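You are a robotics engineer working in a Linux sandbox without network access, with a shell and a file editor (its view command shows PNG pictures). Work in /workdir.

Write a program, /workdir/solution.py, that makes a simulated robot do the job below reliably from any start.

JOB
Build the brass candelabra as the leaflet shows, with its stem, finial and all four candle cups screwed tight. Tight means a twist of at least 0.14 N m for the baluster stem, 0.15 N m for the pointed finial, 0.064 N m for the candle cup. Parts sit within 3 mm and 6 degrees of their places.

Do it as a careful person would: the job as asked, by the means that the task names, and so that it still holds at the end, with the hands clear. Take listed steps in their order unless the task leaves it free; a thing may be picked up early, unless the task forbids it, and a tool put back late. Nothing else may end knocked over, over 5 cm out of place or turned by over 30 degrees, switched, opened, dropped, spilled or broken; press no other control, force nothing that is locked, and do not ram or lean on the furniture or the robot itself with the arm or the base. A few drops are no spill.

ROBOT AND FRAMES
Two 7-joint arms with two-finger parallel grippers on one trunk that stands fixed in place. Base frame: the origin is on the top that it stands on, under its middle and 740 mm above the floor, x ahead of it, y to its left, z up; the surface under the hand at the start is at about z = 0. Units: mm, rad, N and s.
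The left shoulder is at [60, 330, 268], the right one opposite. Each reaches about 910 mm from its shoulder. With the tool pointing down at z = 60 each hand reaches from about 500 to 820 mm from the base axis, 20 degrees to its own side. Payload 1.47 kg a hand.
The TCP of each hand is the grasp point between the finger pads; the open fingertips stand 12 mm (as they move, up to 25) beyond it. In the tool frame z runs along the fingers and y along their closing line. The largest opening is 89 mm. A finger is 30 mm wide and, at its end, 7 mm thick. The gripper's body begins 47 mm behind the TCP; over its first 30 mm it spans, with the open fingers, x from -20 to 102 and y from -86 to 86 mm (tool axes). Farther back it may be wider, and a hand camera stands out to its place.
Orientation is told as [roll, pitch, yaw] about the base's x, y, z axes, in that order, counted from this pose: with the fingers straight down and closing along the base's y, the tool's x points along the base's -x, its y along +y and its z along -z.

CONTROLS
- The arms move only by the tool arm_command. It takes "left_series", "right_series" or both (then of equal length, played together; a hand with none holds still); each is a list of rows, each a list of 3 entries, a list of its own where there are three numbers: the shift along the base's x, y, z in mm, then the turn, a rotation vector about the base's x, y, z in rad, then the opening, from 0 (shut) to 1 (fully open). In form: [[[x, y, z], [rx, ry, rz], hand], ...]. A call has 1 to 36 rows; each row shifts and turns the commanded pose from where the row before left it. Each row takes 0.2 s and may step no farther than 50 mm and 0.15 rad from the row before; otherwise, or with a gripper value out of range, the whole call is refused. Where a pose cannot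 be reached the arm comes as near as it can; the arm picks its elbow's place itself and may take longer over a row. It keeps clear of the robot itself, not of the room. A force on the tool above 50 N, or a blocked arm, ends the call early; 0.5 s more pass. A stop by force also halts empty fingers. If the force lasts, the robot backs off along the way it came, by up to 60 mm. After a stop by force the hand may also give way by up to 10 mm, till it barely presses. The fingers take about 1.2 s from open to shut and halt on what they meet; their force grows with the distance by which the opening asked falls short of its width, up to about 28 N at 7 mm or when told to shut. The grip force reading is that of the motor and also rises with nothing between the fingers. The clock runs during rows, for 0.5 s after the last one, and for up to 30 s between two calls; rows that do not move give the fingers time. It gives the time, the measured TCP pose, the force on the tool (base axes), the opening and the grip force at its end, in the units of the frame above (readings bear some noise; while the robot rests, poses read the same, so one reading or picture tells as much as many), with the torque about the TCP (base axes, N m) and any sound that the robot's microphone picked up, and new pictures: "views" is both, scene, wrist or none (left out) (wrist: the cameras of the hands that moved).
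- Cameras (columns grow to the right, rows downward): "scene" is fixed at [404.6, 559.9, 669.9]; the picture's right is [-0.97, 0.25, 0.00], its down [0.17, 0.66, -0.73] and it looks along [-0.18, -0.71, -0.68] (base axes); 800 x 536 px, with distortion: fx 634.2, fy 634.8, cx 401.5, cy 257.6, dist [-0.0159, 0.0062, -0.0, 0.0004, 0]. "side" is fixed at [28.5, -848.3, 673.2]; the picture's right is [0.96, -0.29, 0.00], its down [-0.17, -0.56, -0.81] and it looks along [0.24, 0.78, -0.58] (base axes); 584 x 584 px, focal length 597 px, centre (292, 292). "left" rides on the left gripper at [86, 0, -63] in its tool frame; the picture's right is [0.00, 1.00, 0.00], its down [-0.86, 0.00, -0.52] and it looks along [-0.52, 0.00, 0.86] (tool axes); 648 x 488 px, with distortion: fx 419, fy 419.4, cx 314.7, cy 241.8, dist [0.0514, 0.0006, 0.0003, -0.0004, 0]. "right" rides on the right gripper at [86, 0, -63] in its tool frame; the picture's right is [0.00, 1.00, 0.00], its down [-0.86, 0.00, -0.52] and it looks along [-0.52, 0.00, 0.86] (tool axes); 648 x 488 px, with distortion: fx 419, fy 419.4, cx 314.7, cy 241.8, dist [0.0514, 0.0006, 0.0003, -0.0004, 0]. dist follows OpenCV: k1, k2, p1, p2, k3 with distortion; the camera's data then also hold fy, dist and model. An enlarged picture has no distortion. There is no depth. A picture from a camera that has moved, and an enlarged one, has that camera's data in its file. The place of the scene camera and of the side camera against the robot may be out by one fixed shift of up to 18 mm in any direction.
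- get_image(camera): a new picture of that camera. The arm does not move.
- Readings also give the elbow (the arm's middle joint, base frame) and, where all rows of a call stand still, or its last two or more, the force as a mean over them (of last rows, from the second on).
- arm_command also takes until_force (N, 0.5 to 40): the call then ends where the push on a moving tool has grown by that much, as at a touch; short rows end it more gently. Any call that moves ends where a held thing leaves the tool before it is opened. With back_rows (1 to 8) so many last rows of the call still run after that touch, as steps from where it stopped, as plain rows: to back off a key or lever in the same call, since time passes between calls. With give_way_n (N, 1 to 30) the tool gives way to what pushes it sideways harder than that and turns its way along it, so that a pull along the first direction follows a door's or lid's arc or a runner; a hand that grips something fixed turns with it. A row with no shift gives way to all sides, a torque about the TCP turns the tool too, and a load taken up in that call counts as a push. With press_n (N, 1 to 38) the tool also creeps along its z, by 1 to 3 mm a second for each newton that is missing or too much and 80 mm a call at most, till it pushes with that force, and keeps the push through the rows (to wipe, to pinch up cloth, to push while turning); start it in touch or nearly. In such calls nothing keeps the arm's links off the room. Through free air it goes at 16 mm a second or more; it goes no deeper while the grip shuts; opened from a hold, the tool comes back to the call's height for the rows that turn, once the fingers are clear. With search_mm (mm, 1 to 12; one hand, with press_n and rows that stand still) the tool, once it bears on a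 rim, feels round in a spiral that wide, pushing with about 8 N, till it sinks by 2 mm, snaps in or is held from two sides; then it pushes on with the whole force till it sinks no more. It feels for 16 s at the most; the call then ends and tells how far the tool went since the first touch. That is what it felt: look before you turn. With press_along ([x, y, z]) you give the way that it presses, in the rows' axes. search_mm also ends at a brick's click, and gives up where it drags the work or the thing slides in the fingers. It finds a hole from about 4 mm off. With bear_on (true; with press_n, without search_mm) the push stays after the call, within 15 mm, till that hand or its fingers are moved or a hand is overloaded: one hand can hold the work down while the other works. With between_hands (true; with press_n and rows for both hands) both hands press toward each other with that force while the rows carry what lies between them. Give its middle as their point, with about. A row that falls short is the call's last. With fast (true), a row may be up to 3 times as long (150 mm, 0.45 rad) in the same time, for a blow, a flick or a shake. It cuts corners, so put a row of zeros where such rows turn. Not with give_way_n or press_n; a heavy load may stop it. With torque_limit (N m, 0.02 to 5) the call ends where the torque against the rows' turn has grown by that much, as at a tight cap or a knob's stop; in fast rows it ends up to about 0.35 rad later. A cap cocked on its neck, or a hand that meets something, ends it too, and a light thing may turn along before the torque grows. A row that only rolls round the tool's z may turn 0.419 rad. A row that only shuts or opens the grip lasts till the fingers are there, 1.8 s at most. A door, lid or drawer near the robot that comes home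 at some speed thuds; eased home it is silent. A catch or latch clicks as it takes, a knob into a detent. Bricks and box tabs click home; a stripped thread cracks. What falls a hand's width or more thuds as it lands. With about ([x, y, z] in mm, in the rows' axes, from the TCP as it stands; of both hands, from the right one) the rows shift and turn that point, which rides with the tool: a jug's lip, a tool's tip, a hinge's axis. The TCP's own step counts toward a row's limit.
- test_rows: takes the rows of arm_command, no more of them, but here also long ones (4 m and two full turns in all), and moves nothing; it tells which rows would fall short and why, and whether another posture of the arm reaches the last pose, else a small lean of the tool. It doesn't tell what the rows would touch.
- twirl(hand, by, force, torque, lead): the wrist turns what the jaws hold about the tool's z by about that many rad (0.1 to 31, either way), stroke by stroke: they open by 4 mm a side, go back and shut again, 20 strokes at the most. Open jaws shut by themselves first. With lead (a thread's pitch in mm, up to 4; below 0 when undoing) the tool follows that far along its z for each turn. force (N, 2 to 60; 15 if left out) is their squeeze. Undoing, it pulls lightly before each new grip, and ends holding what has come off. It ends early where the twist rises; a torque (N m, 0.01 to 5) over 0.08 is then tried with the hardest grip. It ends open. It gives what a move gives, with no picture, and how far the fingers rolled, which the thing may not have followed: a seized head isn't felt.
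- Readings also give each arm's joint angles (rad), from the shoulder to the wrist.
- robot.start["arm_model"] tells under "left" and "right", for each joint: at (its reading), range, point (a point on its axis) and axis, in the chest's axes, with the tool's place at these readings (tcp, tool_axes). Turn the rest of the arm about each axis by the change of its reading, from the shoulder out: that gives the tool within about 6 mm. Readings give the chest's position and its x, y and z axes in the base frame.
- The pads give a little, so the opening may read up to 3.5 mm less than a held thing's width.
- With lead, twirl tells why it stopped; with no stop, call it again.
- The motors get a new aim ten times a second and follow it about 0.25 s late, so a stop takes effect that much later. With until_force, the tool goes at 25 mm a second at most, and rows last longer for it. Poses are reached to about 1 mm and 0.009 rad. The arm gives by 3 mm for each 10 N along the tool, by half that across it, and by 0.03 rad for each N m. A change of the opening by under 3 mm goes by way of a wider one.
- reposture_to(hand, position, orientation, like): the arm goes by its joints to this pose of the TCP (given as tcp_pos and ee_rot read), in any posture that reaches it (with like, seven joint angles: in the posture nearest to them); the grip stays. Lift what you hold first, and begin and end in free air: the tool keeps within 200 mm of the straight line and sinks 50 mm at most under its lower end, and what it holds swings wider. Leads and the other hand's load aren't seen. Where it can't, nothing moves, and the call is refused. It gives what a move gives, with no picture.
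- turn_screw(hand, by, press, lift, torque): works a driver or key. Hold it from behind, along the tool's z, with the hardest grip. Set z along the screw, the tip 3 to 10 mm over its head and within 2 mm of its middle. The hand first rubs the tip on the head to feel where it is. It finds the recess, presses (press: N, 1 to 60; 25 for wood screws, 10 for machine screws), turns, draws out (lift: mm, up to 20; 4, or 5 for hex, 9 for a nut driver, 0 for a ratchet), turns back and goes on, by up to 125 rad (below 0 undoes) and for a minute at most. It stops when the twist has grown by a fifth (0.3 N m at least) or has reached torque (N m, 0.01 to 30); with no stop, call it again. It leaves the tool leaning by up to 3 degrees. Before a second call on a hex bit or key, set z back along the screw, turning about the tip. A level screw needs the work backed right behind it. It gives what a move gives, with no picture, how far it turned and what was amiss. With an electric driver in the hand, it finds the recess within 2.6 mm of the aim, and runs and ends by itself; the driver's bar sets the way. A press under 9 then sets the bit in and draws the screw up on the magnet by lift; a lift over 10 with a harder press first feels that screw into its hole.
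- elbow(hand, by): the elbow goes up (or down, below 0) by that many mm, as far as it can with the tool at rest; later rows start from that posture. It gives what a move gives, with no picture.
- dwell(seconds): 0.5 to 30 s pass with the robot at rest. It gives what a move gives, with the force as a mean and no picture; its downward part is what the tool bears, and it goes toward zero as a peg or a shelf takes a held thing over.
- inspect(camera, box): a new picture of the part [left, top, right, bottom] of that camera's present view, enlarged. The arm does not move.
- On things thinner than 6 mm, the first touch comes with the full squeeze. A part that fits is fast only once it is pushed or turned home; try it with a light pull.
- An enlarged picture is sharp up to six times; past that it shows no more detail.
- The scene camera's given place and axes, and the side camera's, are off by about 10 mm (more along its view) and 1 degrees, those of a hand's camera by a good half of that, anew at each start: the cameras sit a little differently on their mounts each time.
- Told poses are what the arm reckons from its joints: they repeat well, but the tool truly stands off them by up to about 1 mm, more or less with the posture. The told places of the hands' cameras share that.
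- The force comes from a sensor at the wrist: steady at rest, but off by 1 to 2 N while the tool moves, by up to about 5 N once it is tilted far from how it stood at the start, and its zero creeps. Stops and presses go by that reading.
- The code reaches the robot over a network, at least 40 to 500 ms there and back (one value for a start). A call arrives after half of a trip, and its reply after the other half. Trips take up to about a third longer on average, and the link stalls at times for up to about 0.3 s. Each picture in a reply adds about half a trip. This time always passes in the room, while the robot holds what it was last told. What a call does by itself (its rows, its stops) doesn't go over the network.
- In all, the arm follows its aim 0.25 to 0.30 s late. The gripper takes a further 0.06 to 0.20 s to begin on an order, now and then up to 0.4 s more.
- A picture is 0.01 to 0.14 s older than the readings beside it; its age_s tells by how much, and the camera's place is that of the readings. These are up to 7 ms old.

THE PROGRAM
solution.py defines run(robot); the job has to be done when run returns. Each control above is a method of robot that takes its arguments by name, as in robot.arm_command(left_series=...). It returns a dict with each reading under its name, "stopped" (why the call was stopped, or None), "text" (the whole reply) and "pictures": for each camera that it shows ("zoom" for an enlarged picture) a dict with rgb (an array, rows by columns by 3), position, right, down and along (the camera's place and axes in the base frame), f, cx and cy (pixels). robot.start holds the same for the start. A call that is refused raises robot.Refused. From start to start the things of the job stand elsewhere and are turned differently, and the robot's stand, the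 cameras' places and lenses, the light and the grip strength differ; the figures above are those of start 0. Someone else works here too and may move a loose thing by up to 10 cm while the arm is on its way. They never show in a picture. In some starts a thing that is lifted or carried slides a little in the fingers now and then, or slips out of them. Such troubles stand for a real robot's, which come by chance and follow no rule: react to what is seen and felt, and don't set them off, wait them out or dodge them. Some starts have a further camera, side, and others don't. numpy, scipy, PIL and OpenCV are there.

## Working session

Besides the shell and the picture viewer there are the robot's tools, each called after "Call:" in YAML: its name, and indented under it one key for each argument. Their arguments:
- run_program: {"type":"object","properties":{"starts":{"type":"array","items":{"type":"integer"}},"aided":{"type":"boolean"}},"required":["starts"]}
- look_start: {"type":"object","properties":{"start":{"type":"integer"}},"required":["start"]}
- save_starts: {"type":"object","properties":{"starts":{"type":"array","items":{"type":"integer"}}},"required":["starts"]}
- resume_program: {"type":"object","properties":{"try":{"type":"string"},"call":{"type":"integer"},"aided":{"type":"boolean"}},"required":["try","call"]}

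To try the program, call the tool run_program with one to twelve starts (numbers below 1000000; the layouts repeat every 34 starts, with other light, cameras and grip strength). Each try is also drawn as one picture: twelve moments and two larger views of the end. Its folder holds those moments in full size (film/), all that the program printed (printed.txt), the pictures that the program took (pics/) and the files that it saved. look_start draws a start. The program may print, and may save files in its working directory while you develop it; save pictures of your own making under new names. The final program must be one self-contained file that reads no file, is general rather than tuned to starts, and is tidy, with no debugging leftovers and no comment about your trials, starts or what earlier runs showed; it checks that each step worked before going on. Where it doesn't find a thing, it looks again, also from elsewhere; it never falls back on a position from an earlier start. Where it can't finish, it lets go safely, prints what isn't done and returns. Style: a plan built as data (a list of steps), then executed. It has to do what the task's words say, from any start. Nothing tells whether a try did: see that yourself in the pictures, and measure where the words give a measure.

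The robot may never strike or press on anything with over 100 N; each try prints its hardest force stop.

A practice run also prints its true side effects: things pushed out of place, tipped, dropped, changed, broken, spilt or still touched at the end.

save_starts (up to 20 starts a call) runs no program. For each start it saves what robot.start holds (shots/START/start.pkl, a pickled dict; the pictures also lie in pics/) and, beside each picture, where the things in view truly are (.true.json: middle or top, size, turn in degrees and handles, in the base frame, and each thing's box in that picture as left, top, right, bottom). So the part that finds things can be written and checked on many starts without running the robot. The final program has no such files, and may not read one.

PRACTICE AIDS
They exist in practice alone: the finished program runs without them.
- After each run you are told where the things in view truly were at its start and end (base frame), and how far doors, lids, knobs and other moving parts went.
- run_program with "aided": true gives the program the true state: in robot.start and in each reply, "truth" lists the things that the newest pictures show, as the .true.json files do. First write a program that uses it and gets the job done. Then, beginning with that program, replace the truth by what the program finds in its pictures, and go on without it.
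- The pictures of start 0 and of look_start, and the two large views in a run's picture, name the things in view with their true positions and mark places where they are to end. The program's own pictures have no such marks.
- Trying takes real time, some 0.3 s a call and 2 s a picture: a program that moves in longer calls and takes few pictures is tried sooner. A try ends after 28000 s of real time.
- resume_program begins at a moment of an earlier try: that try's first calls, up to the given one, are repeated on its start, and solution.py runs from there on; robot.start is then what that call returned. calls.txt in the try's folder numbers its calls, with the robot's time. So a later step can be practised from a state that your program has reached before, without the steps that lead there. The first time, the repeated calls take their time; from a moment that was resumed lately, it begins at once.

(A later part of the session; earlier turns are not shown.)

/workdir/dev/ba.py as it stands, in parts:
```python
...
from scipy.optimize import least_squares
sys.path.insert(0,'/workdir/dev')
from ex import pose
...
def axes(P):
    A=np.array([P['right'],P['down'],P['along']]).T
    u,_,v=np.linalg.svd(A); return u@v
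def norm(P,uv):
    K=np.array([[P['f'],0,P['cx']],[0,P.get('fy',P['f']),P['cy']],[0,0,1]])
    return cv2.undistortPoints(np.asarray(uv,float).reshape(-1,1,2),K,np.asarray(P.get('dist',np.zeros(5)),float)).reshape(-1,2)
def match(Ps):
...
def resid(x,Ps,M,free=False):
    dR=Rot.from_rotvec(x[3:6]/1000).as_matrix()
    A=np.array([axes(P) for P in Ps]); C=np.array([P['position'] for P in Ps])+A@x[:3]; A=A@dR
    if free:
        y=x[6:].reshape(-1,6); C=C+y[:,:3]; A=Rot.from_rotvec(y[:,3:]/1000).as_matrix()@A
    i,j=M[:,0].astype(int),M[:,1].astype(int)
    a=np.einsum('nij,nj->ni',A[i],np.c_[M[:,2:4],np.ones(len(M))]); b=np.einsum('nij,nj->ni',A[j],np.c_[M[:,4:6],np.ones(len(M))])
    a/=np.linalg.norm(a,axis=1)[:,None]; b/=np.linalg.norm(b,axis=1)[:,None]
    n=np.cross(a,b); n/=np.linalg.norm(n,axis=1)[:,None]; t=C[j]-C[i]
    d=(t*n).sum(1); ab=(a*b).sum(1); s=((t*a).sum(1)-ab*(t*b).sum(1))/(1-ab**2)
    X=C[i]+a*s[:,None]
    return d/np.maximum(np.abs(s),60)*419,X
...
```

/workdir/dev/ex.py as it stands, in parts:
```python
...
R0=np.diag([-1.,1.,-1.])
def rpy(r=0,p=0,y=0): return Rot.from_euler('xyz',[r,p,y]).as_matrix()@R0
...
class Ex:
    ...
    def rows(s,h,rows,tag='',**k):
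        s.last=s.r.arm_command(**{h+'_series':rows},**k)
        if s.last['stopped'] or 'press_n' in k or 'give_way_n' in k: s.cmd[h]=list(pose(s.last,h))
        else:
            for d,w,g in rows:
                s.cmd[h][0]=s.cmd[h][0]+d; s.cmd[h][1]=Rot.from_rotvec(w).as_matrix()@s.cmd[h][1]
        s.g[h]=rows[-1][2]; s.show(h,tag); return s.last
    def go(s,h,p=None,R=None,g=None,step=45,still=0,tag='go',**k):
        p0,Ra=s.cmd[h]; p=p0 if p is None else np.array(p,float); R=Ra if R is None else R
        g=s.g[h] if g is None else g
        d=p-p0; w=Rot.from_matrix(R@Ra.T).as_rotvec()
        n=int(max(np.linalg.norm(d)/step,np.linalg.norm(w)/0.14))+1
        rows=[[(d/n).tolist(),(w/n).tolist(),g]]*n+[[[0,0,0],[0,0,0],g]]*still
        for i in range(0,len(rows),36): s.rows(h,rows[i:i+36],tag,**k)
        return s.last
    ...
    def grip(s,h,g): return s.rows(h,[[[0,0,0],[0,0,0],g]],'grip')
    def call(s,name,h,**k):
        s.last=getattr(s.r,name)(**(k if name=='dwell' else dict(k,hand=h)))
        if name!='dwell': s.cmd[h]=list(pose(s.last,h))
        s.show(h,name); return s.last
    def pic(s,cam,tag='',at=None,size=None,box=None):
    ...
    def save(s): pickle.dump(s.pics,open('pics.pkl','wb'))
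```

```bash
cd /workdir; cat > dev/rect.py <<'EOF'
from ba import *
def calib(Ps):
    M=match(Ps); x=np.zeros(6); r,X=resid(x,Ps,M); M=M[(abs(r)<20)&(X[:,2]<200)&(X[:,2]>-30)]
    for sc in(5,1,.4): x=least_squares(lambda x:np.r_[resid(x,Ps,M)[0],x*.05],x,loss='cauchy',f_scale=sc).x
    r,X=resid(x,Ps,M); print('cal',x,np.median(abs(r)),(abs(r)<1).sum()); return x
def project(P,X,x=np.zeros(6)):
    A=axes(P); C=P['position']+A@x[:3]; A=A@Rot.from_rotvec(x[3:6]/1000).as_matrix()
    c=(X-C)@A; a,b=c[...,0]/c[...,2],c[...,1]/c[...,2]
    if 'dist' in P:
        k1,k2,p1,p2,k3=P['dist']; r=a*a+b*b; s=1+k1*r+k2*r*r
        a,b=a*s+2*p1*a*b+p2*(r+2*a*a),b*s+p1*(r+2*b*b)+2*p2*a*b
    return np.stack([P['f']*a+P['cx'],P.get('fy',P['f'])*b+P['cy']],-1)
def rect(P,x,O,U,V,ur,vr,s=8,grid=10):
    u=np.arange(ur[0],ur[1],1/s); v=np.arange(vr[1],vr[0],-1/s)
    X=np.array(O,float)+u[None,:,None]*np.array(U,float)+v[:,None,None]*np.array(V,float)
    m=project(P,X,x).astype(np.float32); im=cv2.remap(P['rgb'][:,:,::-1].copy(),m[...,0],m[...,1],cv2.INTER_CUBIC)
    im=(255*(im/255.)**.75).astype(np.uint8); o=im.copy()
    for a in range(int(np.ceil(ur[0]/grid))*grid,int(ur[1]),grid):
        c=int((a-ur[0])*s); cv2.line(o,(c,0),(c,len(v)),(255,255,0),1); cv2.putText(im,str(a),(c+2,12),0,.45,(0,255,255),1); cv2.putText(o,str(a),(c+2,12),0,.45,(0,255,255),1)
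    for a in range(int(np.ceil(vr[0]/grid))*grid,int(vr[1]),grid):
        c=int((vr[1]-a)*s); cv2.line(o,(0,c),(len(u),c),(255,255,0),1); cv2.putText(im,str(a),(2,c-2),0,.45,(0,255,255),1); cv2.putText(o,str(a),(2,c-2),0,.45,(0,255,255),1)
    return cv2.addWeighted(im,.65,o,.35,0)
def hcat(ims):
    h=max(i.shape[0] for i in ims); return np.hstack([np.pad(i,((0,h-i.shape[0]),(0,4),(0,0))) for i in ims])
EOF
cd dev; python3 -c "
from rect import *
P=pickle.load(open('../runs/005_start6/pics.pkl','rb')); x=calib(P[:7])
def O(p,z): return np.array(p['state']['left_tcp_pos'])-[0,0,z]
a=rect(P[9],x,O(P[9],110.5),[1,0,0],[0,0,1],(-22,22),(-5,60),14,5)
b=rect(P[8],x,O(P[8],110.5),[1,0,0],[0,0,1],(-40,40),(75,150),12,5)
c=rect(P[7],x,O(P[7],110.5),[1,0,0],[0,0,1],(-22,22),(30,110),11,5)
cv2.imwrite('../view/a.png',hcat([a,c,b]))
a=rect(P[13],x,O(P[13],44.5),[1,0,0],[0,0,1],(-32,32),(-5,55),12,5)
Q=pickle.load(open('../runs/006_start3/pics.pkl','rb')); x=calib(Q[:5])
print([(i,q['tag']) for i,q in enumerate(Q)])
b=rect(Q[5],x,O(Q[5],26.5),[1,0,0],[0,0,1],(-35,35),(-5,40),10,5)
c=rect(Q[9],x,O(Q[9],62),[1,0,0],[0,0,1],(-65,65),(-5,55),10,5)
ab=hcat([a,b]); w=max(ab.shape[1],c.shape[1]); pad=lambda i:np.pad(i,((0,0),(0,w-i.shape[1]),(0,0)))
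cv2.imwrite('../view/b.png',np.vstack([pad(ab),pad(c)]))
a=rect(Q[7],x,O(Q[7],0),[1,0,0],[0,0,1],(-130,130),(-40,260),3,20)
b=rect(Q[8],x,O(Q[8],0),[1,0,0],[0,0,1],(-130,130),(-40,260),3,20)
cv2.imwrite('../view/c.png',hcat([a,b]))
"
```

```text
cal [ 4.098  4.787 -9.518 -2.222 -8.783 -5.552] 0.41631944324107667 369
cal [ 6.138 -3.722  6.405  3.709 -1.292 -9.549] 0.366769206473323 401
[(0, 'cal'), (1, 'cal'), (2, 'cal'), (3, 'cal'), (4, 'cal'), (5, 'hub'), (6, 'hub'), (7, 'hand'), (8, 'hand'), (9, 'foot'), (10, 'foot')]
```

View /workdir/view/a.png

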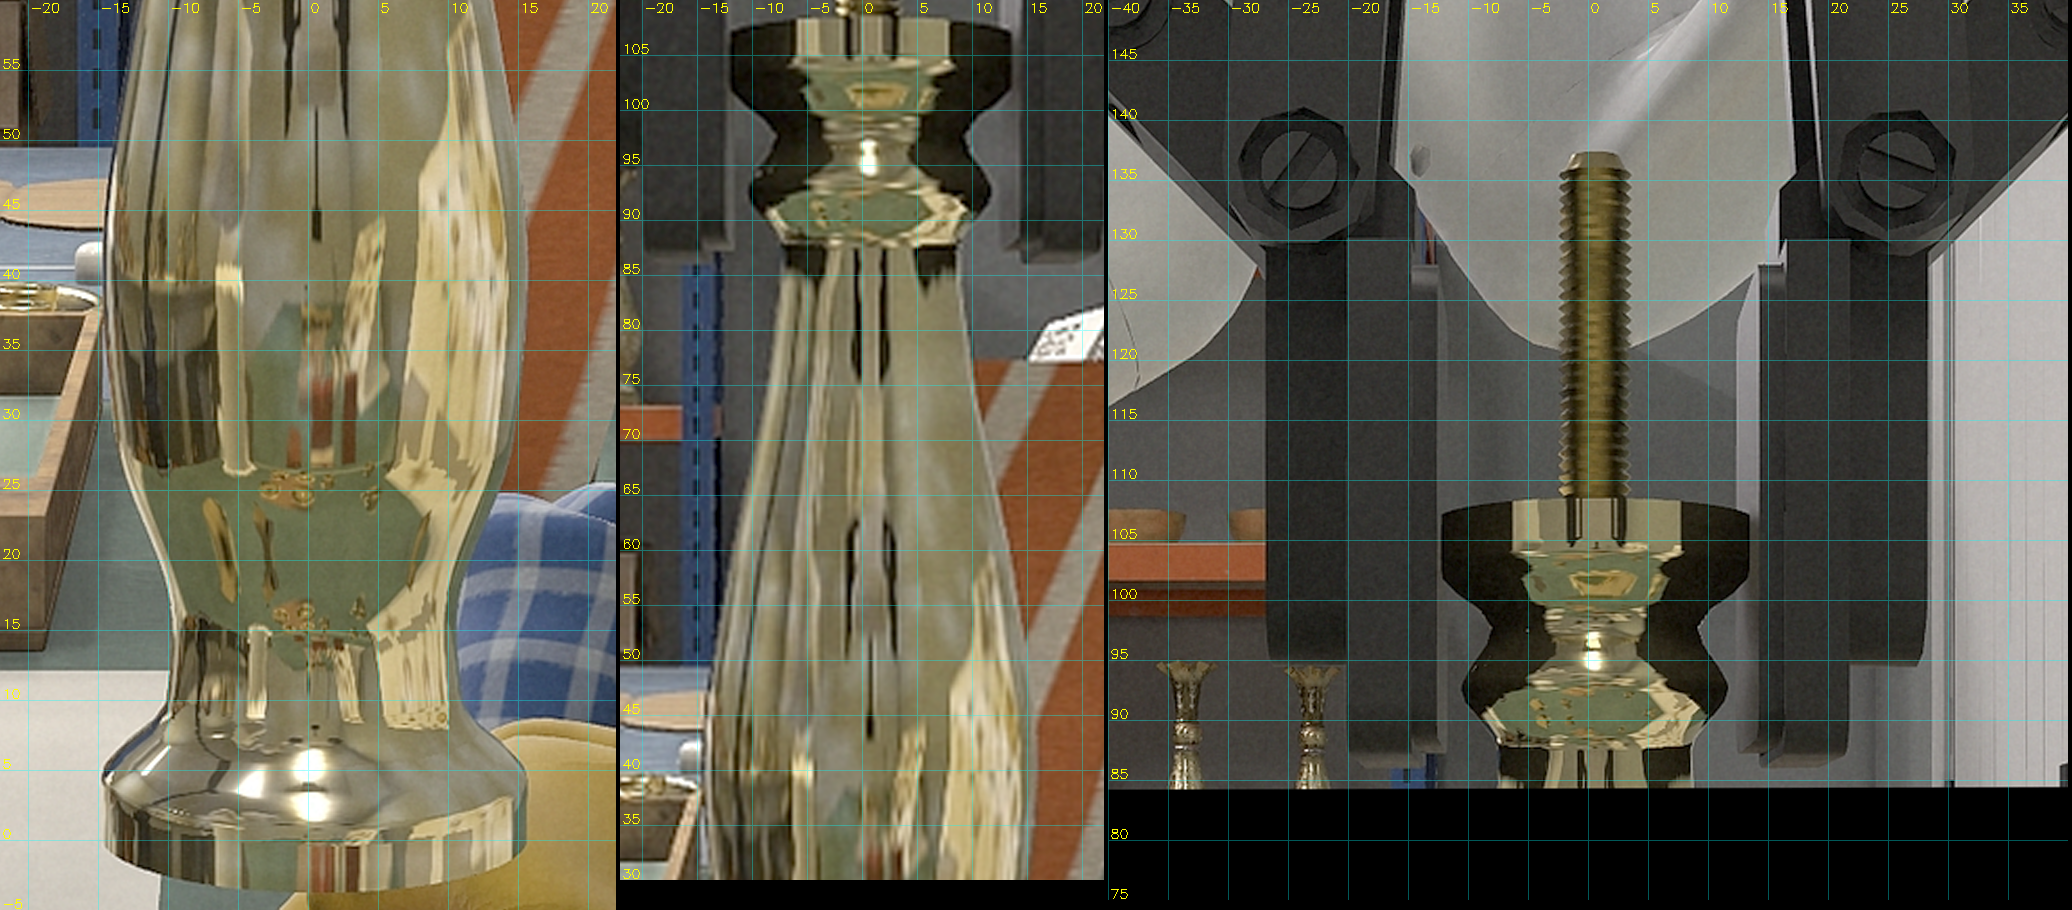

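View /workdir/view/b.png

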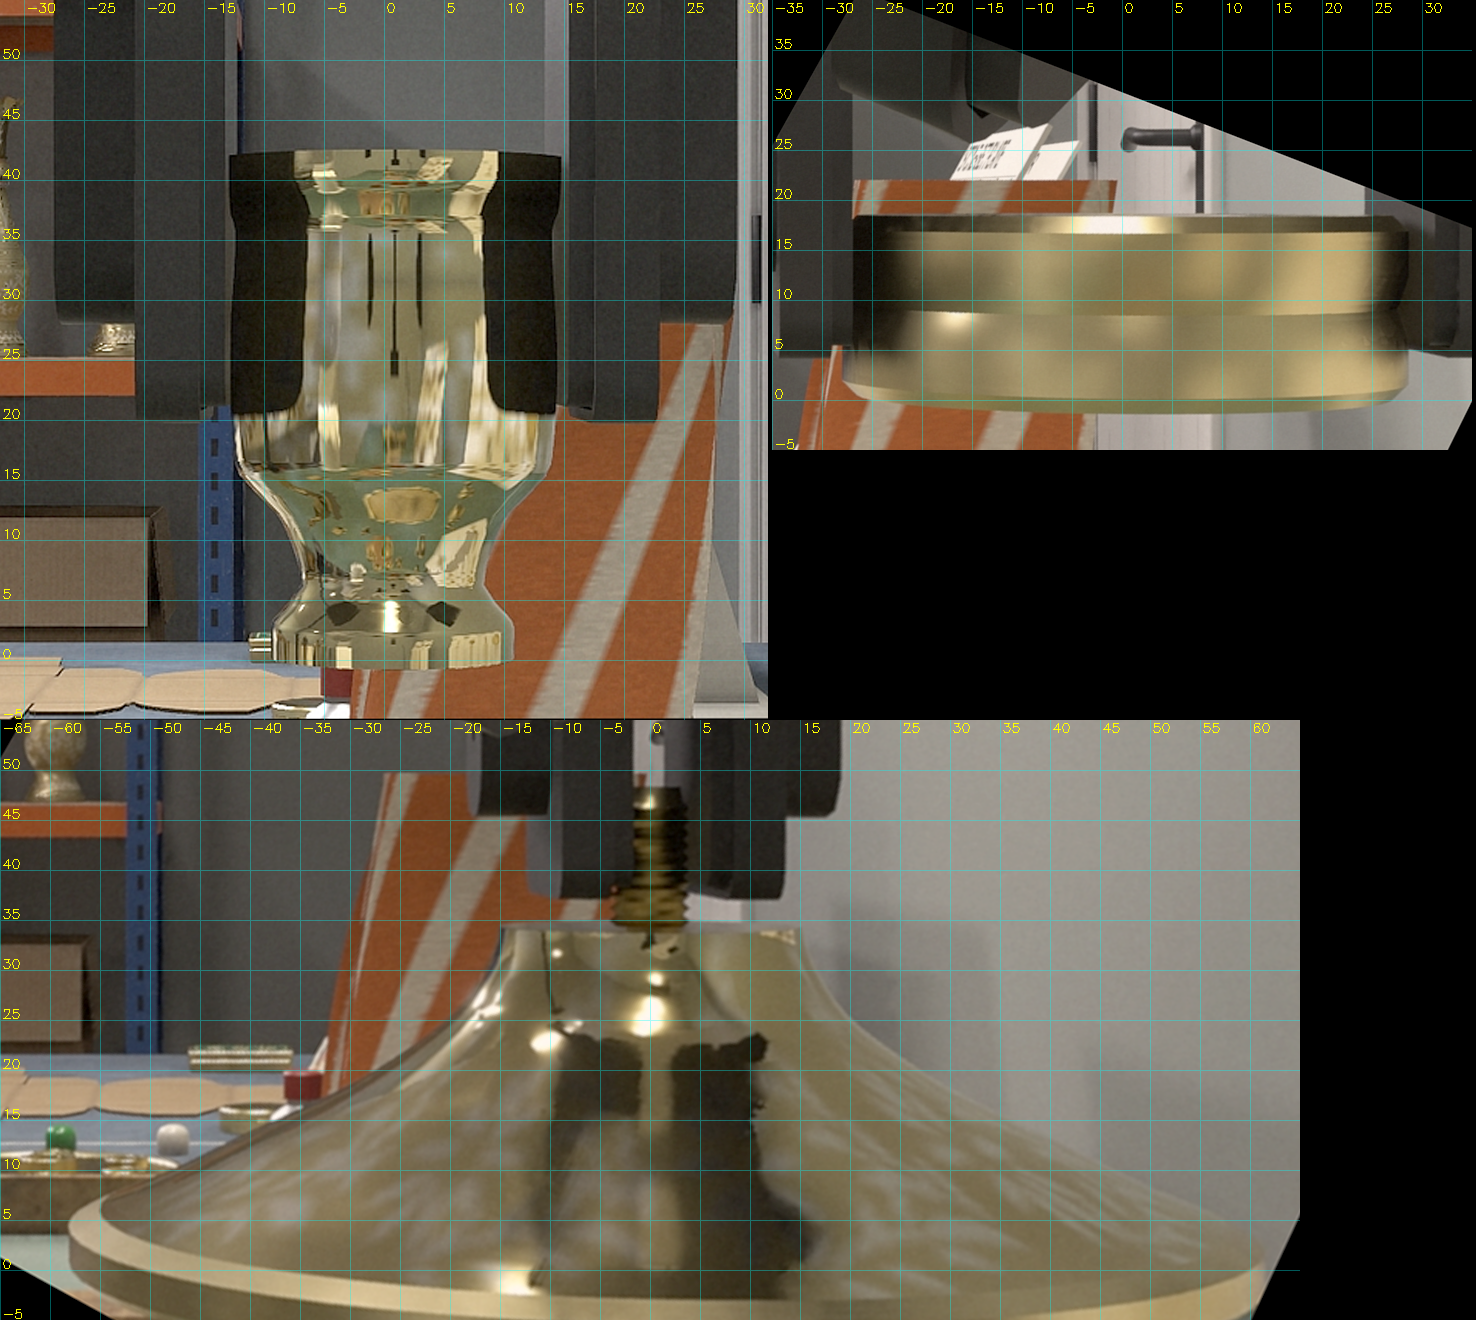

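View /workdir/view/c.png

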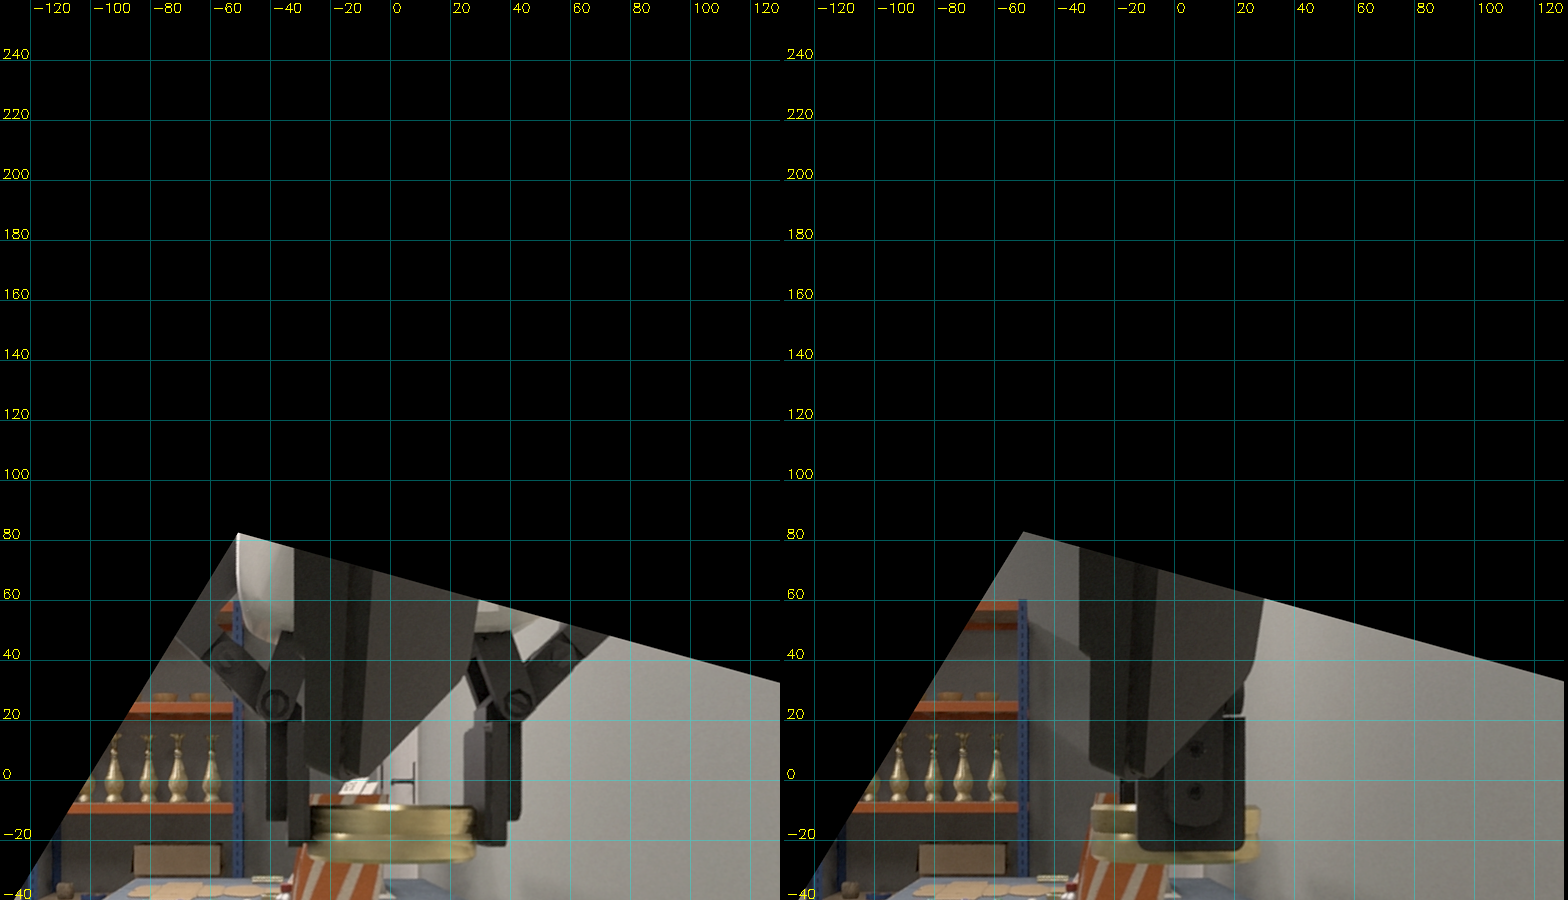

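```bash
cd /workdir; grep -B3 '^cam' runs/006_start3/printed.txt | cut -c1-400; mkdir -p src; cat > dev/kin0.py <<'EOF'
import numpy as np
from scipy.spatial.transform import Rotation as Rot
class Chain:
    def __init__(s,start,h):
        m=start['arm_model'][h]; s.at=np.array(m['at']); s.range=np.array(m['range']); o=np.array(start['chest position'])
        s.point=np.array(m['point'])+o; s.axis=np.array(m['axis']); s.axis/=np.linalg.norm(s.axis,axis=1)[:,None]
        s.T=np.eye(4); u,_,v=np.linalg.svd(np.array(m['tool_axes']).T); s.T[:3,:3]=u@v; s.T[:3,3]=np.array(m['tcp'])+o
    def fk(s,q):
        M=np.eye(4); pts=[];ax=[]
        for i in range(7):
            pts.append(M[:3,:3]@s.point[i]+M[:3,3]); ax.append(M[:3,:3]@s.axis[i])
            E=np.eye(4); E[:3,:3]=Rot.from_rotvec(s.axis[i]*(q[i]-s.at[i])).as_matrix(); E[:3,3]=s.point[i]-E[:3,:3]@s.point[i]; M=M@E
        return M@s.T,np.array(pts),np.array(ax)
    def ik(s,p,R,q3=0.):
        sg=s.axis[0][2]; az=np.arctan2(p[1]-s.point[0][1],p[0]-s.point[0][0]); out=[]
        for q7 in(-2,0,2):
            q=np.array([sg*az,0,q3,2.1,0,1.1,q7])
            for it in range(60):
                T,P,A=s.fk(q); e=np.r_[(p-T[:3,3])/300,Rot.from_matrix(R@T[:3,:3].T).as_rotvec()]
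                J=np.c_[np.cross(A,T[:3,3]-P)/300,A].T; J[:,2]=0
                d=J.T@np.linalg.solve(J@J.T+1e-4*np.eye(6),e); q=np.clip(q+d*min(1,.5/(abs(d).max()+1e-9)),*s.range.T)
                if abs(e).max()<1e-4: out.append(q); break
        return min(out,key=lambda q:abs(q[4])+.1*abs(q[6])) if out else None
EOF
cat >> dev/ex.py <<'EOF'
    def rep(s,h,p,R,q3=0.):
        from kin0 import Chain
        q=Chain(s.r.start,h).ik(np.array(p,float),R,q3); print('   like',None if q is None else q.round(2))
        k={} if q is None else dict(like=q.tolist())
        s.call('reposture_to',h,position=list(map(float,p)),orientation=Rot.from_matrix(R@R0.T).as_euler('xyz').tolist(),**k)
        s.cmd[h]=[np.array(p,float),R]
EOF
cd dev; python3 -c "
from kin0 import *; from ex import *
np.set_printoptions(precision=2,suppress=True,linewidth=160)
st=pickle.load(open('../shots/3/start.pkl','rb'))
for h in ('left','right'):
    c=Chain(st,h); T,P,A=c.fk(np.zeros(7)); print(T,P,A)
c=Chain(st,'left')
for f in ('004_start3','005_start6'):
  c=Chain(pickle.load(open('../shots/%s/start.pkl'%f[-1],'rb')),'left')
  for p in pickle.load(open('../runs/%s/pics.pkl'%f,'rb'))[::3]:
    s=p['state']; print(c.fk(s['left_joint angles'])[0][:3,3]-s['left_tcp_pos'],end='')
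print()
for r in (120,150,180,210,240,700,750,780,800): print(r,c.ik(np.array([60+r,330,30.]),rpy()),c.ik(np.array([60+r,330,320.]),rpy()))
"
```

```text
[19] go t=15.2 p=[344.3, -223.8, 200.7] r=[0.228, -0.327, 0.872] F=[0.2, -0.2, -0.1] T=[0.02, 0.03, 0.02] gap=88.9 gf=0.1 q=[1.658, -1.883, -1.025, 2.634, -1.103, 1.728, -2.854] stop=None []
  pic 4 right cal None
[22] go t=17.2 p=[344.7, -237.5, 231.8] r=[0.452, -0.569, 0.81] F=[0.1, -0.1, -0.1] T=[0.02, 0.01, 0.02] gap=88.9 gf=0.1 q=[1.45, -2.019, -1.082, 2.632, -0.967, 1.595, -3.06] stop=None []
cam [ 330.02003465 -328.36664657  218.90252513]
[[  -1.     -0.      0.    -40.95]
 [   0.     -1.      0.    330.06]
 [   0.      0.      1.   1150.23]
 [   0.      0.      0.      1.  ]] [[  60.    330.    268.  ]
 [  60.    330.    268.  ]
 [  60.04  330.    561.  ]
 [ 112.56  330.01  561.  ]
 [  35.05  329.95  903.44]
 [  35.05  329.95  903.44]
 [ -40.93  330.02 1000.43]] [[ 0.  0. -1.]
 [-0.  1.  0.]
 [-0.  0. -1.]
 [ 0.  1. -0.]
 [-0. -0. -1.]
 [ 0.  1. -0.]
 [-0. -0. -1.]]
[[  -1.      0.      0.    -40.76]
 [  -0.     -1.     -0.   -330.05]
 [   0.     -0.      1.   1150.33]
 [   0.      0.      0.      1.  ]] [[  60.   -330.    268.  ]
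 [  60.   -330.    268.  ]
 [  60.06 -329.95  561.02]
 [ 112.58 -330.    561.03]
 [  35.13 -330.03  903.57]
 [  35.13 -330.03  903.57]
 [ -40.81 -330.04 1000.63]] [[ 0.  0.  1.]
 [-0.  1.  0.]
 [ 0. -0.  1.]
 [-0.  1.  0.]
 [ 0. -0.  1.]
 [-0.  1.  0.]
 [ 0. -0.  1.]]
[0.14 0.38 0.42][0.41 0.49 0.2 ][0.57 0.61 0.44][-0.13 -0.16  0.26][-0.23  0.25 -0.1 ][-0.15 -0.02 -0.1 ][-0.23 -0.47  0.53][-0.13  0.22  0.05][-0.16  0.22 -0.45][0.54 0.43 0.18][0.44 0.53 0.08][0.44 0.63 0.08][ 0.29 -0.28  0.32][-0.11  0.18  0.32][0.27 0.3  0.4 ]
120 None None
150 None None
180 None None
210 None None
240 None None
700 None None
750 None None
780 None None
800 None None
```

```bash
cd /workdir/dev; python3 -c "
from kin0 import *; from ex import *
np.set_printoptions(precision=2,suppress=True,linewidth=160)
c=Chain(pickle.load(open('../shots/3/start.pkl','rb')),'left')
for r in (120,150,180,210,240,650,700,720,750): print(r,c.ik(np.array([60+r,330,30.]),rpy(0,0,2)),c.ik(np.array([60+r,330,320.]),rpy(0,0,2)))
"
cd /workdir; cat > solution.py <<'EOF'
import sys; sys.path.insert(0,'/workdir/dev')
from ex import *
def run(robot):
    e=Ex(robot); L='left'; Rr='right'
    T=robot.start['truth']
    def near(n,xy): return min([t for t in T if n in t['name'] and t['tilt']<3],key=lambda t:np.linalg.norm(np.array(t['centre'][:2])-xy))
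    try:
        first=near('foot',[0,0])['centre'][0]>330
        if first:
            e.go(L,[330,200,300])
            for p,r in (([330,-200,230],(0,0,0.8)),([330,-200,230],(0,0,1.6)),([300,-150,230],(0,0,2.6)),([330,-200,200],(0.4,0,1.5)),([330,-200,200],(0,-0.4,1.5))):
                e.rep(Rr,p,rpy(*r)); e.go(Rr,still=1); e.pic(Rr,'cal')
            Rv=rpy(0,-1.028,1.571); pv=np.array([400,-250,300])
            e.rep(Rr,[300,-600,300],rpy(0,0,1))
            c=pv+Rv@[86,0,-63]; spot=c+[0,330,0]
            def show(name,xy,z,yaw,mid,size,w=1.0,yaw2=1.571):
                e.rep(L,[*xy,260],rpy(0,0,yaw)); e.go(L,[*xy,z+30],g=w); e.go(L,[*xy,z],step=15,still=1); 
                e.grip(L,0); e.go(L,[*xy,z+20],step=10); e.go(L,[*xy,260],still=3)
                e.rep(L,spot+[0,0,z-mid],rpy(0,0,yaw2)); e.rep(Rr,pv,Rv); e.go(Rr,still=1)
                e.pic(Rr,name,spot,size); e.pic(L,name)
                if name=='pan': e.pic(Rr,'hand'); e.go(L,None,rpy(0,0,0),still=2); e.pic(Rr,'hand')
                if name=='arm': e.grip(L,0)
                e.rep(Rr,[300,-600,300],rpy(0,0,1))
                e.rep(L,[*xy,260],rpy(0,0,yaw)); e.go(L,[*xy,z+15]); e.go(L,[*xy,z],step=5); e.grip(L,w); e.go(L,[*xy,260])
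            show('finial',near('finial',[0,0])['centre'][:2],55,1.0,34,80,.6)
            show('pan',near('pan',[300,0])['centre'][:2],36,.8,21,50,.8)
            t=near('scroll',[330,230]); a=np.radians(t['yaw'])
            show('arm',np.array(t['centre'][:2])-15*np.array([np.cos(a),np.sin(a)]),44,a+np.pi,30,90,.5,0.)
        else:
            e.rep(Rr,[300,-600,300],rpy(0,0,1))
            s=near('stem',[0,0])['centre'][:2]; f=near('foot',[0,0])['centre'][:2]; print(s,f)
            e.rep(L,[*s,260],rpy(0,0,.3)); e.go(L,[*s,140],g=.6); e.go(L,[*s,110],step=15,still=1); e.grip(L,0); e.go(L,[*s,130],step=10); e.go(L,[*s,220])
            e.rep(L,[*f,200],rpy(0,0,2.3)); e.go(L,[*f,165],step=15,still=3)
            e.pic(L,'over',[*f,50],60)
            e.go(L,[*f,140],step=2,until_force=3,tag='down'); e.go(L,still=2)
            e.pic(L,'on',[*f,50],60); e.pic('scene','on',[*f,50],60)
            e.rows(L,[[[0,0,0],[0,0,0],0]]*6,'press',press_n=4)
            for k in range(4): e.rows(L,[[[0,0,0],[0,0,-.4],0]]*2,'turn',press_n=4,torque_limit=.2)
            e.pic('scene','on',[*f,50],60)
            for k in range(4):
                e.call('twirl',L,by=12.,force=15,torque=.2,lead=1.25)
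            e.pic('scene','on',[*f,50],60)
    finally: e.save()
EOF
```

```text
120 None [-0.   -1.28  0.    2.59 -0.    1.84 -1.14]
150 None [-0.   -1.17  0.    2.57 -0.    1.75 -1.14]
180 None [-0.   -1.06  0.    2.54 -0.    1.66 -1.14]
210 [-0.   -0.45  0.    3.16 -0.    0.44 -1.14] [-0.   -0.95  0.    2.5  -0.    1.59 -1.14]
240 [-0.   -0.31  0.    3.06 -0.    0.39 -1.14] [-0.   -0.83  0.    2.45 -0.    1.53 -1.14]
650 [-0.    0.85  0.    1.37 -0.    0.92 -1.14] [-0.    0.83  0.    0.55 -0.    1.76 -1.14]
700 [-0.    1.08  0.    0.96 -0.    1.11 -1.14] None
720 [-0.    1.25  0.    0.64 -0.    1.25 -1.14] None
750 None None
```

Call:
run_program:
  starts: [6,12]
  aided: true

```text
start 6: the program ran to its end; ended at 108 s after 72 calls; force stops 0; side effects: none; picture: runs/007_start6/film.png
truly, at the start (base frame, mm): candelabra foot middle [346.0, -76.0, 24.0], turned -100.0 degrees; arm hub middle [147.0, -116.0, 9.0], turned 132.0 degrees; scroll arm middle [465.0, -58.0, 28.0], turned -56.0 degrees; drip pan middle [221.0, -265.0, 21.0], turned -92.0 degrees; scroll arm middle [164.0, 211.0, 28.0], turned -88.0 degrees; drip pan middle [219.0, -345.0, 21.0], turned -92.0 degrees; scroll arm middle [321.0, 234.0, 28.0], turned -122.0 degrees; drip pan middle [301.0, -267.0, 21.0], turned -92.0 degrees; scroll arm middle [435.0, 177.0, 34.0], turned 120.0 degrees; drip pan middle [299.0, -347.0, 21.0], turned -92.0 degrees; baluster stem middle [233.0, -17.0, 68.0], turned 64.0 degrees; pointed finial middle [245.0, -169.0, 34.0], turned -36.0 degrees; candle cup middle [311.0, 26.0, 21.0], turned -38.0 degrees; candle cup middle [363.0, -315.0, 21.0], turned 57.0 degrees; candle cup middle [448.0, -222.0, 21.0], turned 155.0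 degrees; candle cup middle [498.0, -345.0, 21.0], turned -46.0 degrees
truly, at the end (base frame, mm): candelabra foot middle [346.0, -76.0, 24.0], turned -100.0 degrees; arm hub middle [147.0, -116.0, 9.0], turned 132.0 degrees; scroll arm middle [465.0, -58.0, 28.0], turned -56.0 degrees; drip pan middle [221.0, -265.0, 21.0], turned -92.0 degrees; scroll arm middle [164.0, 211.0, 28.0], turned -88.0 degrees; drip pan middle [219.0, -345.0, 21.0], turned -92.0 degrees; scroll arm middle [307.0, 246.0, 8.0], turned -134.0 degrees; drip pan middle [301.0, -267.0, 21.0], turned -91.0 degrees; scroll arm middle [435.0, 177.0, 34.0], turned 120.0 degrees; drip pan middle [299.0, -347.0, 21.0], turned -92.0 degrees; baluster stem middle [233.0, -17.0, 68.0], turned 64.0 degrees; pointed finial middle [245.0, -170.0, 34.0], turned -37.0 degrees; candle cup middle [311.0, 26.0, 21.0], turned -38.0 degrees; candle cup middle [363.0, -315.0, 21.0], turned 57.0 degrees; candle cup middle [448.0, -222.0, 21.0], turned 155.0 degrees; candle cup middle [498.0, -345.0, 21.0], turned -46.0 degrees
F=[-0.1, 0.2, -0.8] T=[0.0, -0.02, 0.02] gap=8.6 gf=27.6 q=[0.335, -0.309, -0.037, 2.901, -0.023, 0.55, -1.812] stop=None []
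[172] go t=92.0 p=[329.2, 246.1, 259.9] r=[0.0, 0.0, 1.011] F=[-0.1, 0.1, -0.9] T=[0.01, -0.03, 0.02] gap=8.6 gf=27.5 q=[0.325, -0.684, -0.017, 2.539, -0.012, 1.288, -1.817] stop=None []
   like [ 0.8   0.03  0.    1.87  0.    1.24 -2.34]
[176] reposture_to t=93.7 p=[399.8, -19.7, 272.3] r=[0.0, 0.002, 0.002] F=[0.1, 0.0, -0.9] T=[0.0, 0.0, 0.02] gap=8.6 gf=27.6 q=[0.648, 0.037, 0.155, 1.871, -0.005, 1.237, -2.335] stop=None []
   like [-0.37 -0.31  0.    2.38  0.92  1.59  0.95]
[180] reposture_to t=95.6 p=[400.2, -249.3, 300.4] r=[0.0, -1.024, 1.569] F=[4.3, -0.4, 2.1] T=[-0.21, 0.34, 0.56] gap=88.9 gf=0.3 q=[-0.394, -0.312, 0.023, 2.384, 0.927, 1.595, 0.955] stop=None []
[183] go t=96.7 p=[400.1, -249.8, 300.3] r=[-0.001, -1.026, 1.567] F=[4.1, -0.3, 2.1] T=[-0.23, 0.33, 0.54] gap=88.9 gf=0.0 q=[-0.394, -0.312, 0.021, 2.386, 0.929, 1.595, 0.953] stop=None []
  pic 11 right arm [239, 184, 392, 299]
  pic 12 left arm None
[187] grip t=98.2 p=[400.6, -18.9, 272.9] r=[0.002, 0.0, 0.002] F=[-0.1, -0.4, -0.6] T=[0.07, -0.01, 0.01] gap=8.6 gf=28.1 q=[0.646, 0.035, 0.155, 1.869, -0.007, 1.237, -2.337] stop=None []
   like [-0.84 -0.4   0.    2.23 -0.    1.32  1.3 ]
[190] reposture_to t=100.1 p=[299.6, -600.6, 299.8] r=[0.003, -0.003, 1.0] F=[0.2, 0.2, 0.7] T=[-0.03, 0.05, 0.0] gap=88.9 gf=0.0 q=[-0.84, -0.396, -0.005, 2.224, 0.0, 1.318, 1.295] stop=None []
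   like [ 0.3  -0.69  0.    2.54  0.    1.29 -1.83]
[194] reposture_to t=101.8 p=[328.7, 246.9, 260.1] r=[0.002, 0.0, 1.012] F=[-0.1, -0.3, -0.8] T=[0.07, -0.02, 0.01] gap=8.6 gf=28.1 q=[0.318, -0.686, -0.014, 2.539, -0.009, 1.29, -1.82] stop=None []
[198] go t=103.6 p=[329.3, 246.6, 59.5] r=[0.002, 0.0, 1.009] F=[0.0, -0.3, -0.9] T=[0.07, -0.01, 0.01] gap=8.6 gf=27.6 q=[0.333, -0.288, -0.037, 2.902, -0.021, 0.527, -1.817] stop=None []
[201] go t=105.1 p=[329.0, 246.8, 44.1] r=[0.002, 0.0, 1.009] F=[-0.1, 0.0, 0.6] T=[0.05, -0.01, 0.02] gap=8.6 gf=28.0 q=[0.333, -0.222, -0.038, 2.911, -0.021, 0.454, -1.817] stop=None []
[203] grip t=106.6 p=[329.4, 246.7, 44.1] r=[0.002, 0.0, 1.009] F=[0.1, -0.1, 0.2] T=[0.03, 0.01, 0.01] gap=43.9 gf=0.1 q=[0.333, -0.22, -0.038, 2.909, -0.021, 0.454, -1.817] stop=None []
[206] go t=108.3 p=[329.1, 246.1, 259.3] r=[0.0, 0.0, 1.009] F=[0.0, -0.1, -0.1] T=[0.03, 0.0, 0.01] gap=43.9 gf=0.1 q=[0.325, -0.686, -0.017, 2.541, -0.012, 1.285, -1.819] stop=None []

start 12: the program ran to its end; ended at 251 s after 25 calls; force stops 0; side effects: none; picture: runs/007_start12/film.png
truly, at the start (base frame, mm): candelabra foot middle [306.0, 62.0, 24.0], turned -70.0 degrees; arm hub middle [430.0, -122.0, 9.0], turned -123.0 degrees; scroll arm middle [258.0, 266.0, 36.0], turned 154.0 degrees; drip pan middle [251.0, -158.0, 21.0], turned -89.0 degrees; scroll arm middle [156.0, 86.0, 28.0], turned 16.0 degrees; drip pan middle [252.0, -238.0, 21.0], turned -89.0 degrees; scroll arm middle [160.0, 172.0, 28.0], turned 114.0 degrees; drip pan middle [331.0, -156.0, 21.0], turned -89.0 degrees; scroll arm middle [204.0, -14.0, 28.0], turned -89.0 degrees; drip pan middle [332.0, -236.0, 21.0], turned -89.0 degrees; baluster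 stem middle [437.0, 7.0, 68.0], turned 20.0 degrees; pointed finial middle [196.0, -103.0, 34.0], turned 92.0 degrees; candle cup middle [31.0, -198.0, 21.0], turned 136.0 degrees; candle cup middle [361.0, -313.0, 21.0], turned -159.0 degrees; candle cup middle [435.0, -212.0, 21.0], turned 173.0 degrees; candle cup middle [336.0, -83.0, 21.0], turned -154.0 degrees
truly, at the end (base frame, mm): candelabra foot middle [307.0, 63.0, 24.0], turned -71.0 degrees; arm hub middle [430.0, -122.0, 9.0], turned -123.0 degrees; scroll arm middle [258.0, 266.0, 36.0], turned 154.0 degrees; drip pan middle [251.0, -158.0, 21.0], turned -89.0 degrees; scroll arm middle [156.0, 86.0, 28.0], turned 16.0 degrees; drip pan middle [252.0, -238.0, 21.0], turned -89.0 degrees; scroll arm middle [160.0, 172.0, 28.0], turned 114.0 degrees; drip pan middle [331.0, -156.0, 21.0], turned -89.0 degrees; scroll arm middle [204.0, -14.0, 28.0], turned -89.0 degrees; drip pan middle [332.0, -236.0, 21.0], turned -89.0 degrees; baluster stem middle [307.0, 63.0, 102.0], turned -14.0 degrees; pointed finial middle [196.0, -103.0, 34.0], turned 92.0 degrees; candle cup middle [31.0, -198.0, 21.0], turned 136.0 degrees; candle cup middle [361.0, -313.0, 21.0], turned -159.0 degrees; candle cup middle [435.0, -212.0, 21.0], turned 173.0 degrees; candle cup middle [336.0, -83.0, 21.0], turned -154.0 degrees
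force on the tool changed by as much as was asked; the commanded pose now lies on the row's line, as far along as the tool got ["stopped in row 2 (left hand): the force on the tool changed by as much as was asked; the commanded pose now lies on the row's line, as far along as the tool got"]
[32] go t=22.7 p=[309.6, 57.7, 178.9] r=[0.0, 0.009, 2.297] F=[-0.5, 0.2, -2.7] T=[-0.04, -0.03, 0.0] gap=5.6 gf=22.3 q=[0.771, -0.284, 0.056, 2.484, 0.019, 0.932, -0.03] stop=None []
  pic 1 left on [235, 143, 393, 262]
  pic 2 scene on [364, 296, 412, 332]
[39] press t=25.1 p=[309.4, 57.4, 178.8] r=[-0.002, 0.009, 2.297] F=[-0.6, 0.1, 0.4] T=[0.07, -0.02, 0.0] gap=5.6 gf=22.6 q=[0.771, -0.283, 0.058, 2.482, 0.019, 0.932, -0.03] stop=None []
[42] turn t=26.2 p=[309.2, 58.0, 178.8] r=[0.0, 0.014, 1.496] F=[-0.7, 0.0, -2.1] T=[-0.06, -0.1, 0.01] gap=5.6 gf=22.8 q=[0.864, -0.284, -0.037, 2.485, -0.002, 0.932, -0.819] stop=None []
[45] turn t=27.4 p=[309.4, 57.8, 178.8] r=[0.002, 0.017, 0.693] F=[0.1, 0.0, -0.3] T=[-0.06, -0.05, 0.0] gap=5.2 gf=22.1 q=[0.955, -0.278, -0.129, 2.473, -0.023, 0.946, -1.606] stop=None []
[48] turn t=28.7 p=[309.3, 57.8, 178.9] r=[0.0, 0.011, -0.103] F=[-0.4, -0.1, -3.7] T=[0.06, -0.09, -0.01] gap=5.2 gf=22.4 q=[1.044, -0.278, -0.209, 2.468, -0.061, 0.955, -2.367] stop=None []
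[51] turn t=29.9 p=[308.9, 57.6, 176.0] r=[0.002, 0.009, -0.906] F=[-0.5, 0.2, -4.0] T=[-0.01, -0.07, 0.01] gap=5.2 gf=22.1 q=[1.316, -0.298, -0.468, 2.47, -0.164, 0.956, -3.082] stop=None []
  pic 3 scene on [364, 296, 412, 332]
[136] twirl t=78.1 p=[307.4, 62.0, 174.3] r=[0.007, 0.007, -0.332] F=[-0.1, -0.2, 0.0] T=[0.03, -0.02, 0.01] gap=12.9 gf=0.1 q=[0.937, -0.279, -0.105, 2.489, -0.038, 0.941, -2.615] stop=None ['fingers rolled: 12.008', 'strokes: 5']
[218] twirl t=126.3 p=[306.6, 61.7, 171.9] r=[0.009, -0.007, 0.228] F=[-0.1, -0.2, -0.1] T=[0.03, 0.0, 0.0] gap=12.9 gf=0.0 q=[0.759, -0.281, 0.072, 2.499, 0.012, 0.927, -2.093] stop=None ['fingers rolled: 12.008', 'strokes: 5']
[345] twirl t=201.6 p=[306.7, 62.3, 171.0] r=[-0.004, -0.012, 1.647] F=[-0.1, -0.4, -0.4] T=[0.06, -0.01, 0.0] gap=12.9 gf=0.1 q=[0.555, -0.286, 0.267, 2.498, 0.08, 0.93, -0.73] stop=None ['fingers rolled: 11.153', 'strokes: 10']
[419] twirl t=250.7 p=[306.2, 62.6, 171.3] r=[-0.007, -0.014, 2.213] F=[-0.3, 0.0, -0.3] T=[0.01, -0.04, 0.0] gap=12.9 gf=0.1 q=[0.464, -0.293, 0.354, 2.492, 0.113, 0.941, -0.194] stop=None ['fingers rolled: 12.008', 'strokes: 6']
  pic 4 scene on [364, 296, 412, 332]
```

```bash
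cd /workdir; cat runs/007_start12/printed.txt | sed 's/q=\[.*, /q7=[/; s/ stop=None \[\]//' | cut -c1-420 | tail -24
```

```text
[9] go t=7.8 p=[437.3, 7.0, 139.3] r=[0.002, -0.002, 0.298] F=[0.0, 0.1, 0.2] T=[-0.02, 0.0, 0.0] gap=52.8 gf=0.1 q7=[-2.129]
[11] go t=9.3 p=[437.0, 7.3, 110.0] r=[0.0, -0.002, 0.298] F=[0.0, -0.3, 0.0] T=[0.05, 0.01, 0.0] gap=52.8 gf=0.2 q7=[-2.126]
[13] grip t=10.8 p=[437.0, 7.2, 109.9] r=[0.0, -0.002, 0.298] F=[0.1, -0.6, 0.1] T=[0.03, 0.01, 0.0] gap=25.5 gf=23.2 q7=[-2.126]
[16] go t=12.9 p=[437.6, 7.0, 131.0] r=[-0.005, -0.002, 0.297] F=[-0.6, -1.8, 2.7] T=[-0.09, -0.05, 0.0] gap=5.6 gf=22.1 q7=[-2.131]
[19] go t=15.0 p=[437.4, 6.2, 219.9] r=[0.002, -0.002, 0.298] F=[-0.4, -0.1, -4.0] T=[0.02, -0.05, 0.0] gap=5.6 gf=22.4 q7=[-2.128]
   like [ 0.83 -0.32  0.    2.45  0.    1.01 -0.01]
[24] reposture_to t=18.2 p=[306.0, 61.7, 199.5] r=[0.0, 0.0, 2.299] F=[-0.4, 0.0, -3.8] T=[0.01, -0.05, 0.0] gap=5.6 gf=22.7 q7=[-0.028]
[27] go t=20.1 p=[309.1, 58.0, 178.8] r=[-0.001, 0.014, 2.297] F=[-1.1, 0.4, 19.0] T=[0.12, 0.07, 0.0] gap=5.6 gf=22.8 q7=[-0.028]
  pic 0 left over [235, 144, 393, 262]
[31] down t=21.4 p=[309.6, 57.6, 178.8] r=[-0.002, 0.009, 2.297] F=[-0.6, 0.4, -1.8] T=[0.0, 0.0, 0.0] gap=5.6 gf=22.2 q7=[as far along as the tool got"]
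[32] go t=22.7 p=[309.6, 57.7, 178.9] r=[0.0, 0.009, 2.297] F=[-0.5, 0.2, -2.7] T=[-0.04, -0.03, 0.0] gap=5.6 gf=22.3 q7=[-0.03]
  pic 1 left on [235, 143, 393, 262]
  pic 2 scene on [364, 296, 412, 332]
[39] press t=25.1 p=[309.4, 57.4, 178.8] r=[-0.002, 0.009, 2.297] F=[-0.6, 0.1, 0.4] T=[0.07, -0.02, 0.0] gap=5.6 gf=22.6 q7=[-0.03]
[42] turn t=26.2 p=[309.2, 58.0, 178.8] r=[0.0, 0.014, 1.496] F=[-0.7, 0.0, -2.1] T=[-0.06, -0.1, 0.01] gap=5.6 gf=22.8 q7=[-0.819]
[45] turn t=27.4 p=[309.4, 57.8, 178.8] r=[0.002, 0.017, 0.693] F=[0.1, 0.0, -0.3] T=[-0.06, -0.05, 0.0] gap=5.2 gf=22.1 q7=[-1.606]
[48] turn t=28.7 p=[309.3, 57.8, 178.9] r=[0.0, 0.011, -0.103] F=[-0.4, -0.1, -3.7] T=[0.06, -0.09, -0.01] gap=5.2 gf=22.4 q7=[-2.367]
[51] turn t=29.9 p=[308.9, 57.6, 176.0] r=[0.002, 0.009, -0.906] F=[-0.5, 0.2, -4.0] T=[-0.01, -0.07, 0.01] gap=5.2 gf=22.1 q7=[-3.082]
  pic 3 scene on [364, 296, 412, 332]
[136] twirl t=78.1 p=[307.4, 62.0, 174.3] r=[0.007, 0.007, -0.332] F=[-0.1, -0.2, 0.0] T=[0.03, -0.02, 0.01] gap=12.9 gf=0.1 q7=['strokes: 5']
[218] twirl t=126.3 p=[306.6, 61.7, 171.9] r=[0.009, -0.007, 0.228] F=[-0.1, -0.2, -0.1] T=[0.03, 0.0, 0.0] gap=12.9 gf=0.0 q7=['strokes: 5']
[345] twirl t=201.6 p=[306.7, 62.3, 171.0] r=[-0.004, -0.012, 1.647] F=[-0.1, -0.4, -0.4] T=[0.06, -0.01, 0.0] gap=12.9 gf=0.1 q7=['strokes: 10']
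[419] twirl t=250.7 p=[306.2, 62.6, 171.3] r=[-0.007, -0.014, 2.213] F=[-0.3, 0.0, -0.3] T=[0.01, -0.04, 0.0] gap=12.9 gf=0.1 q7=['strokes: 6']
  pic 4 scene on [364, 296, 412, 332]
```

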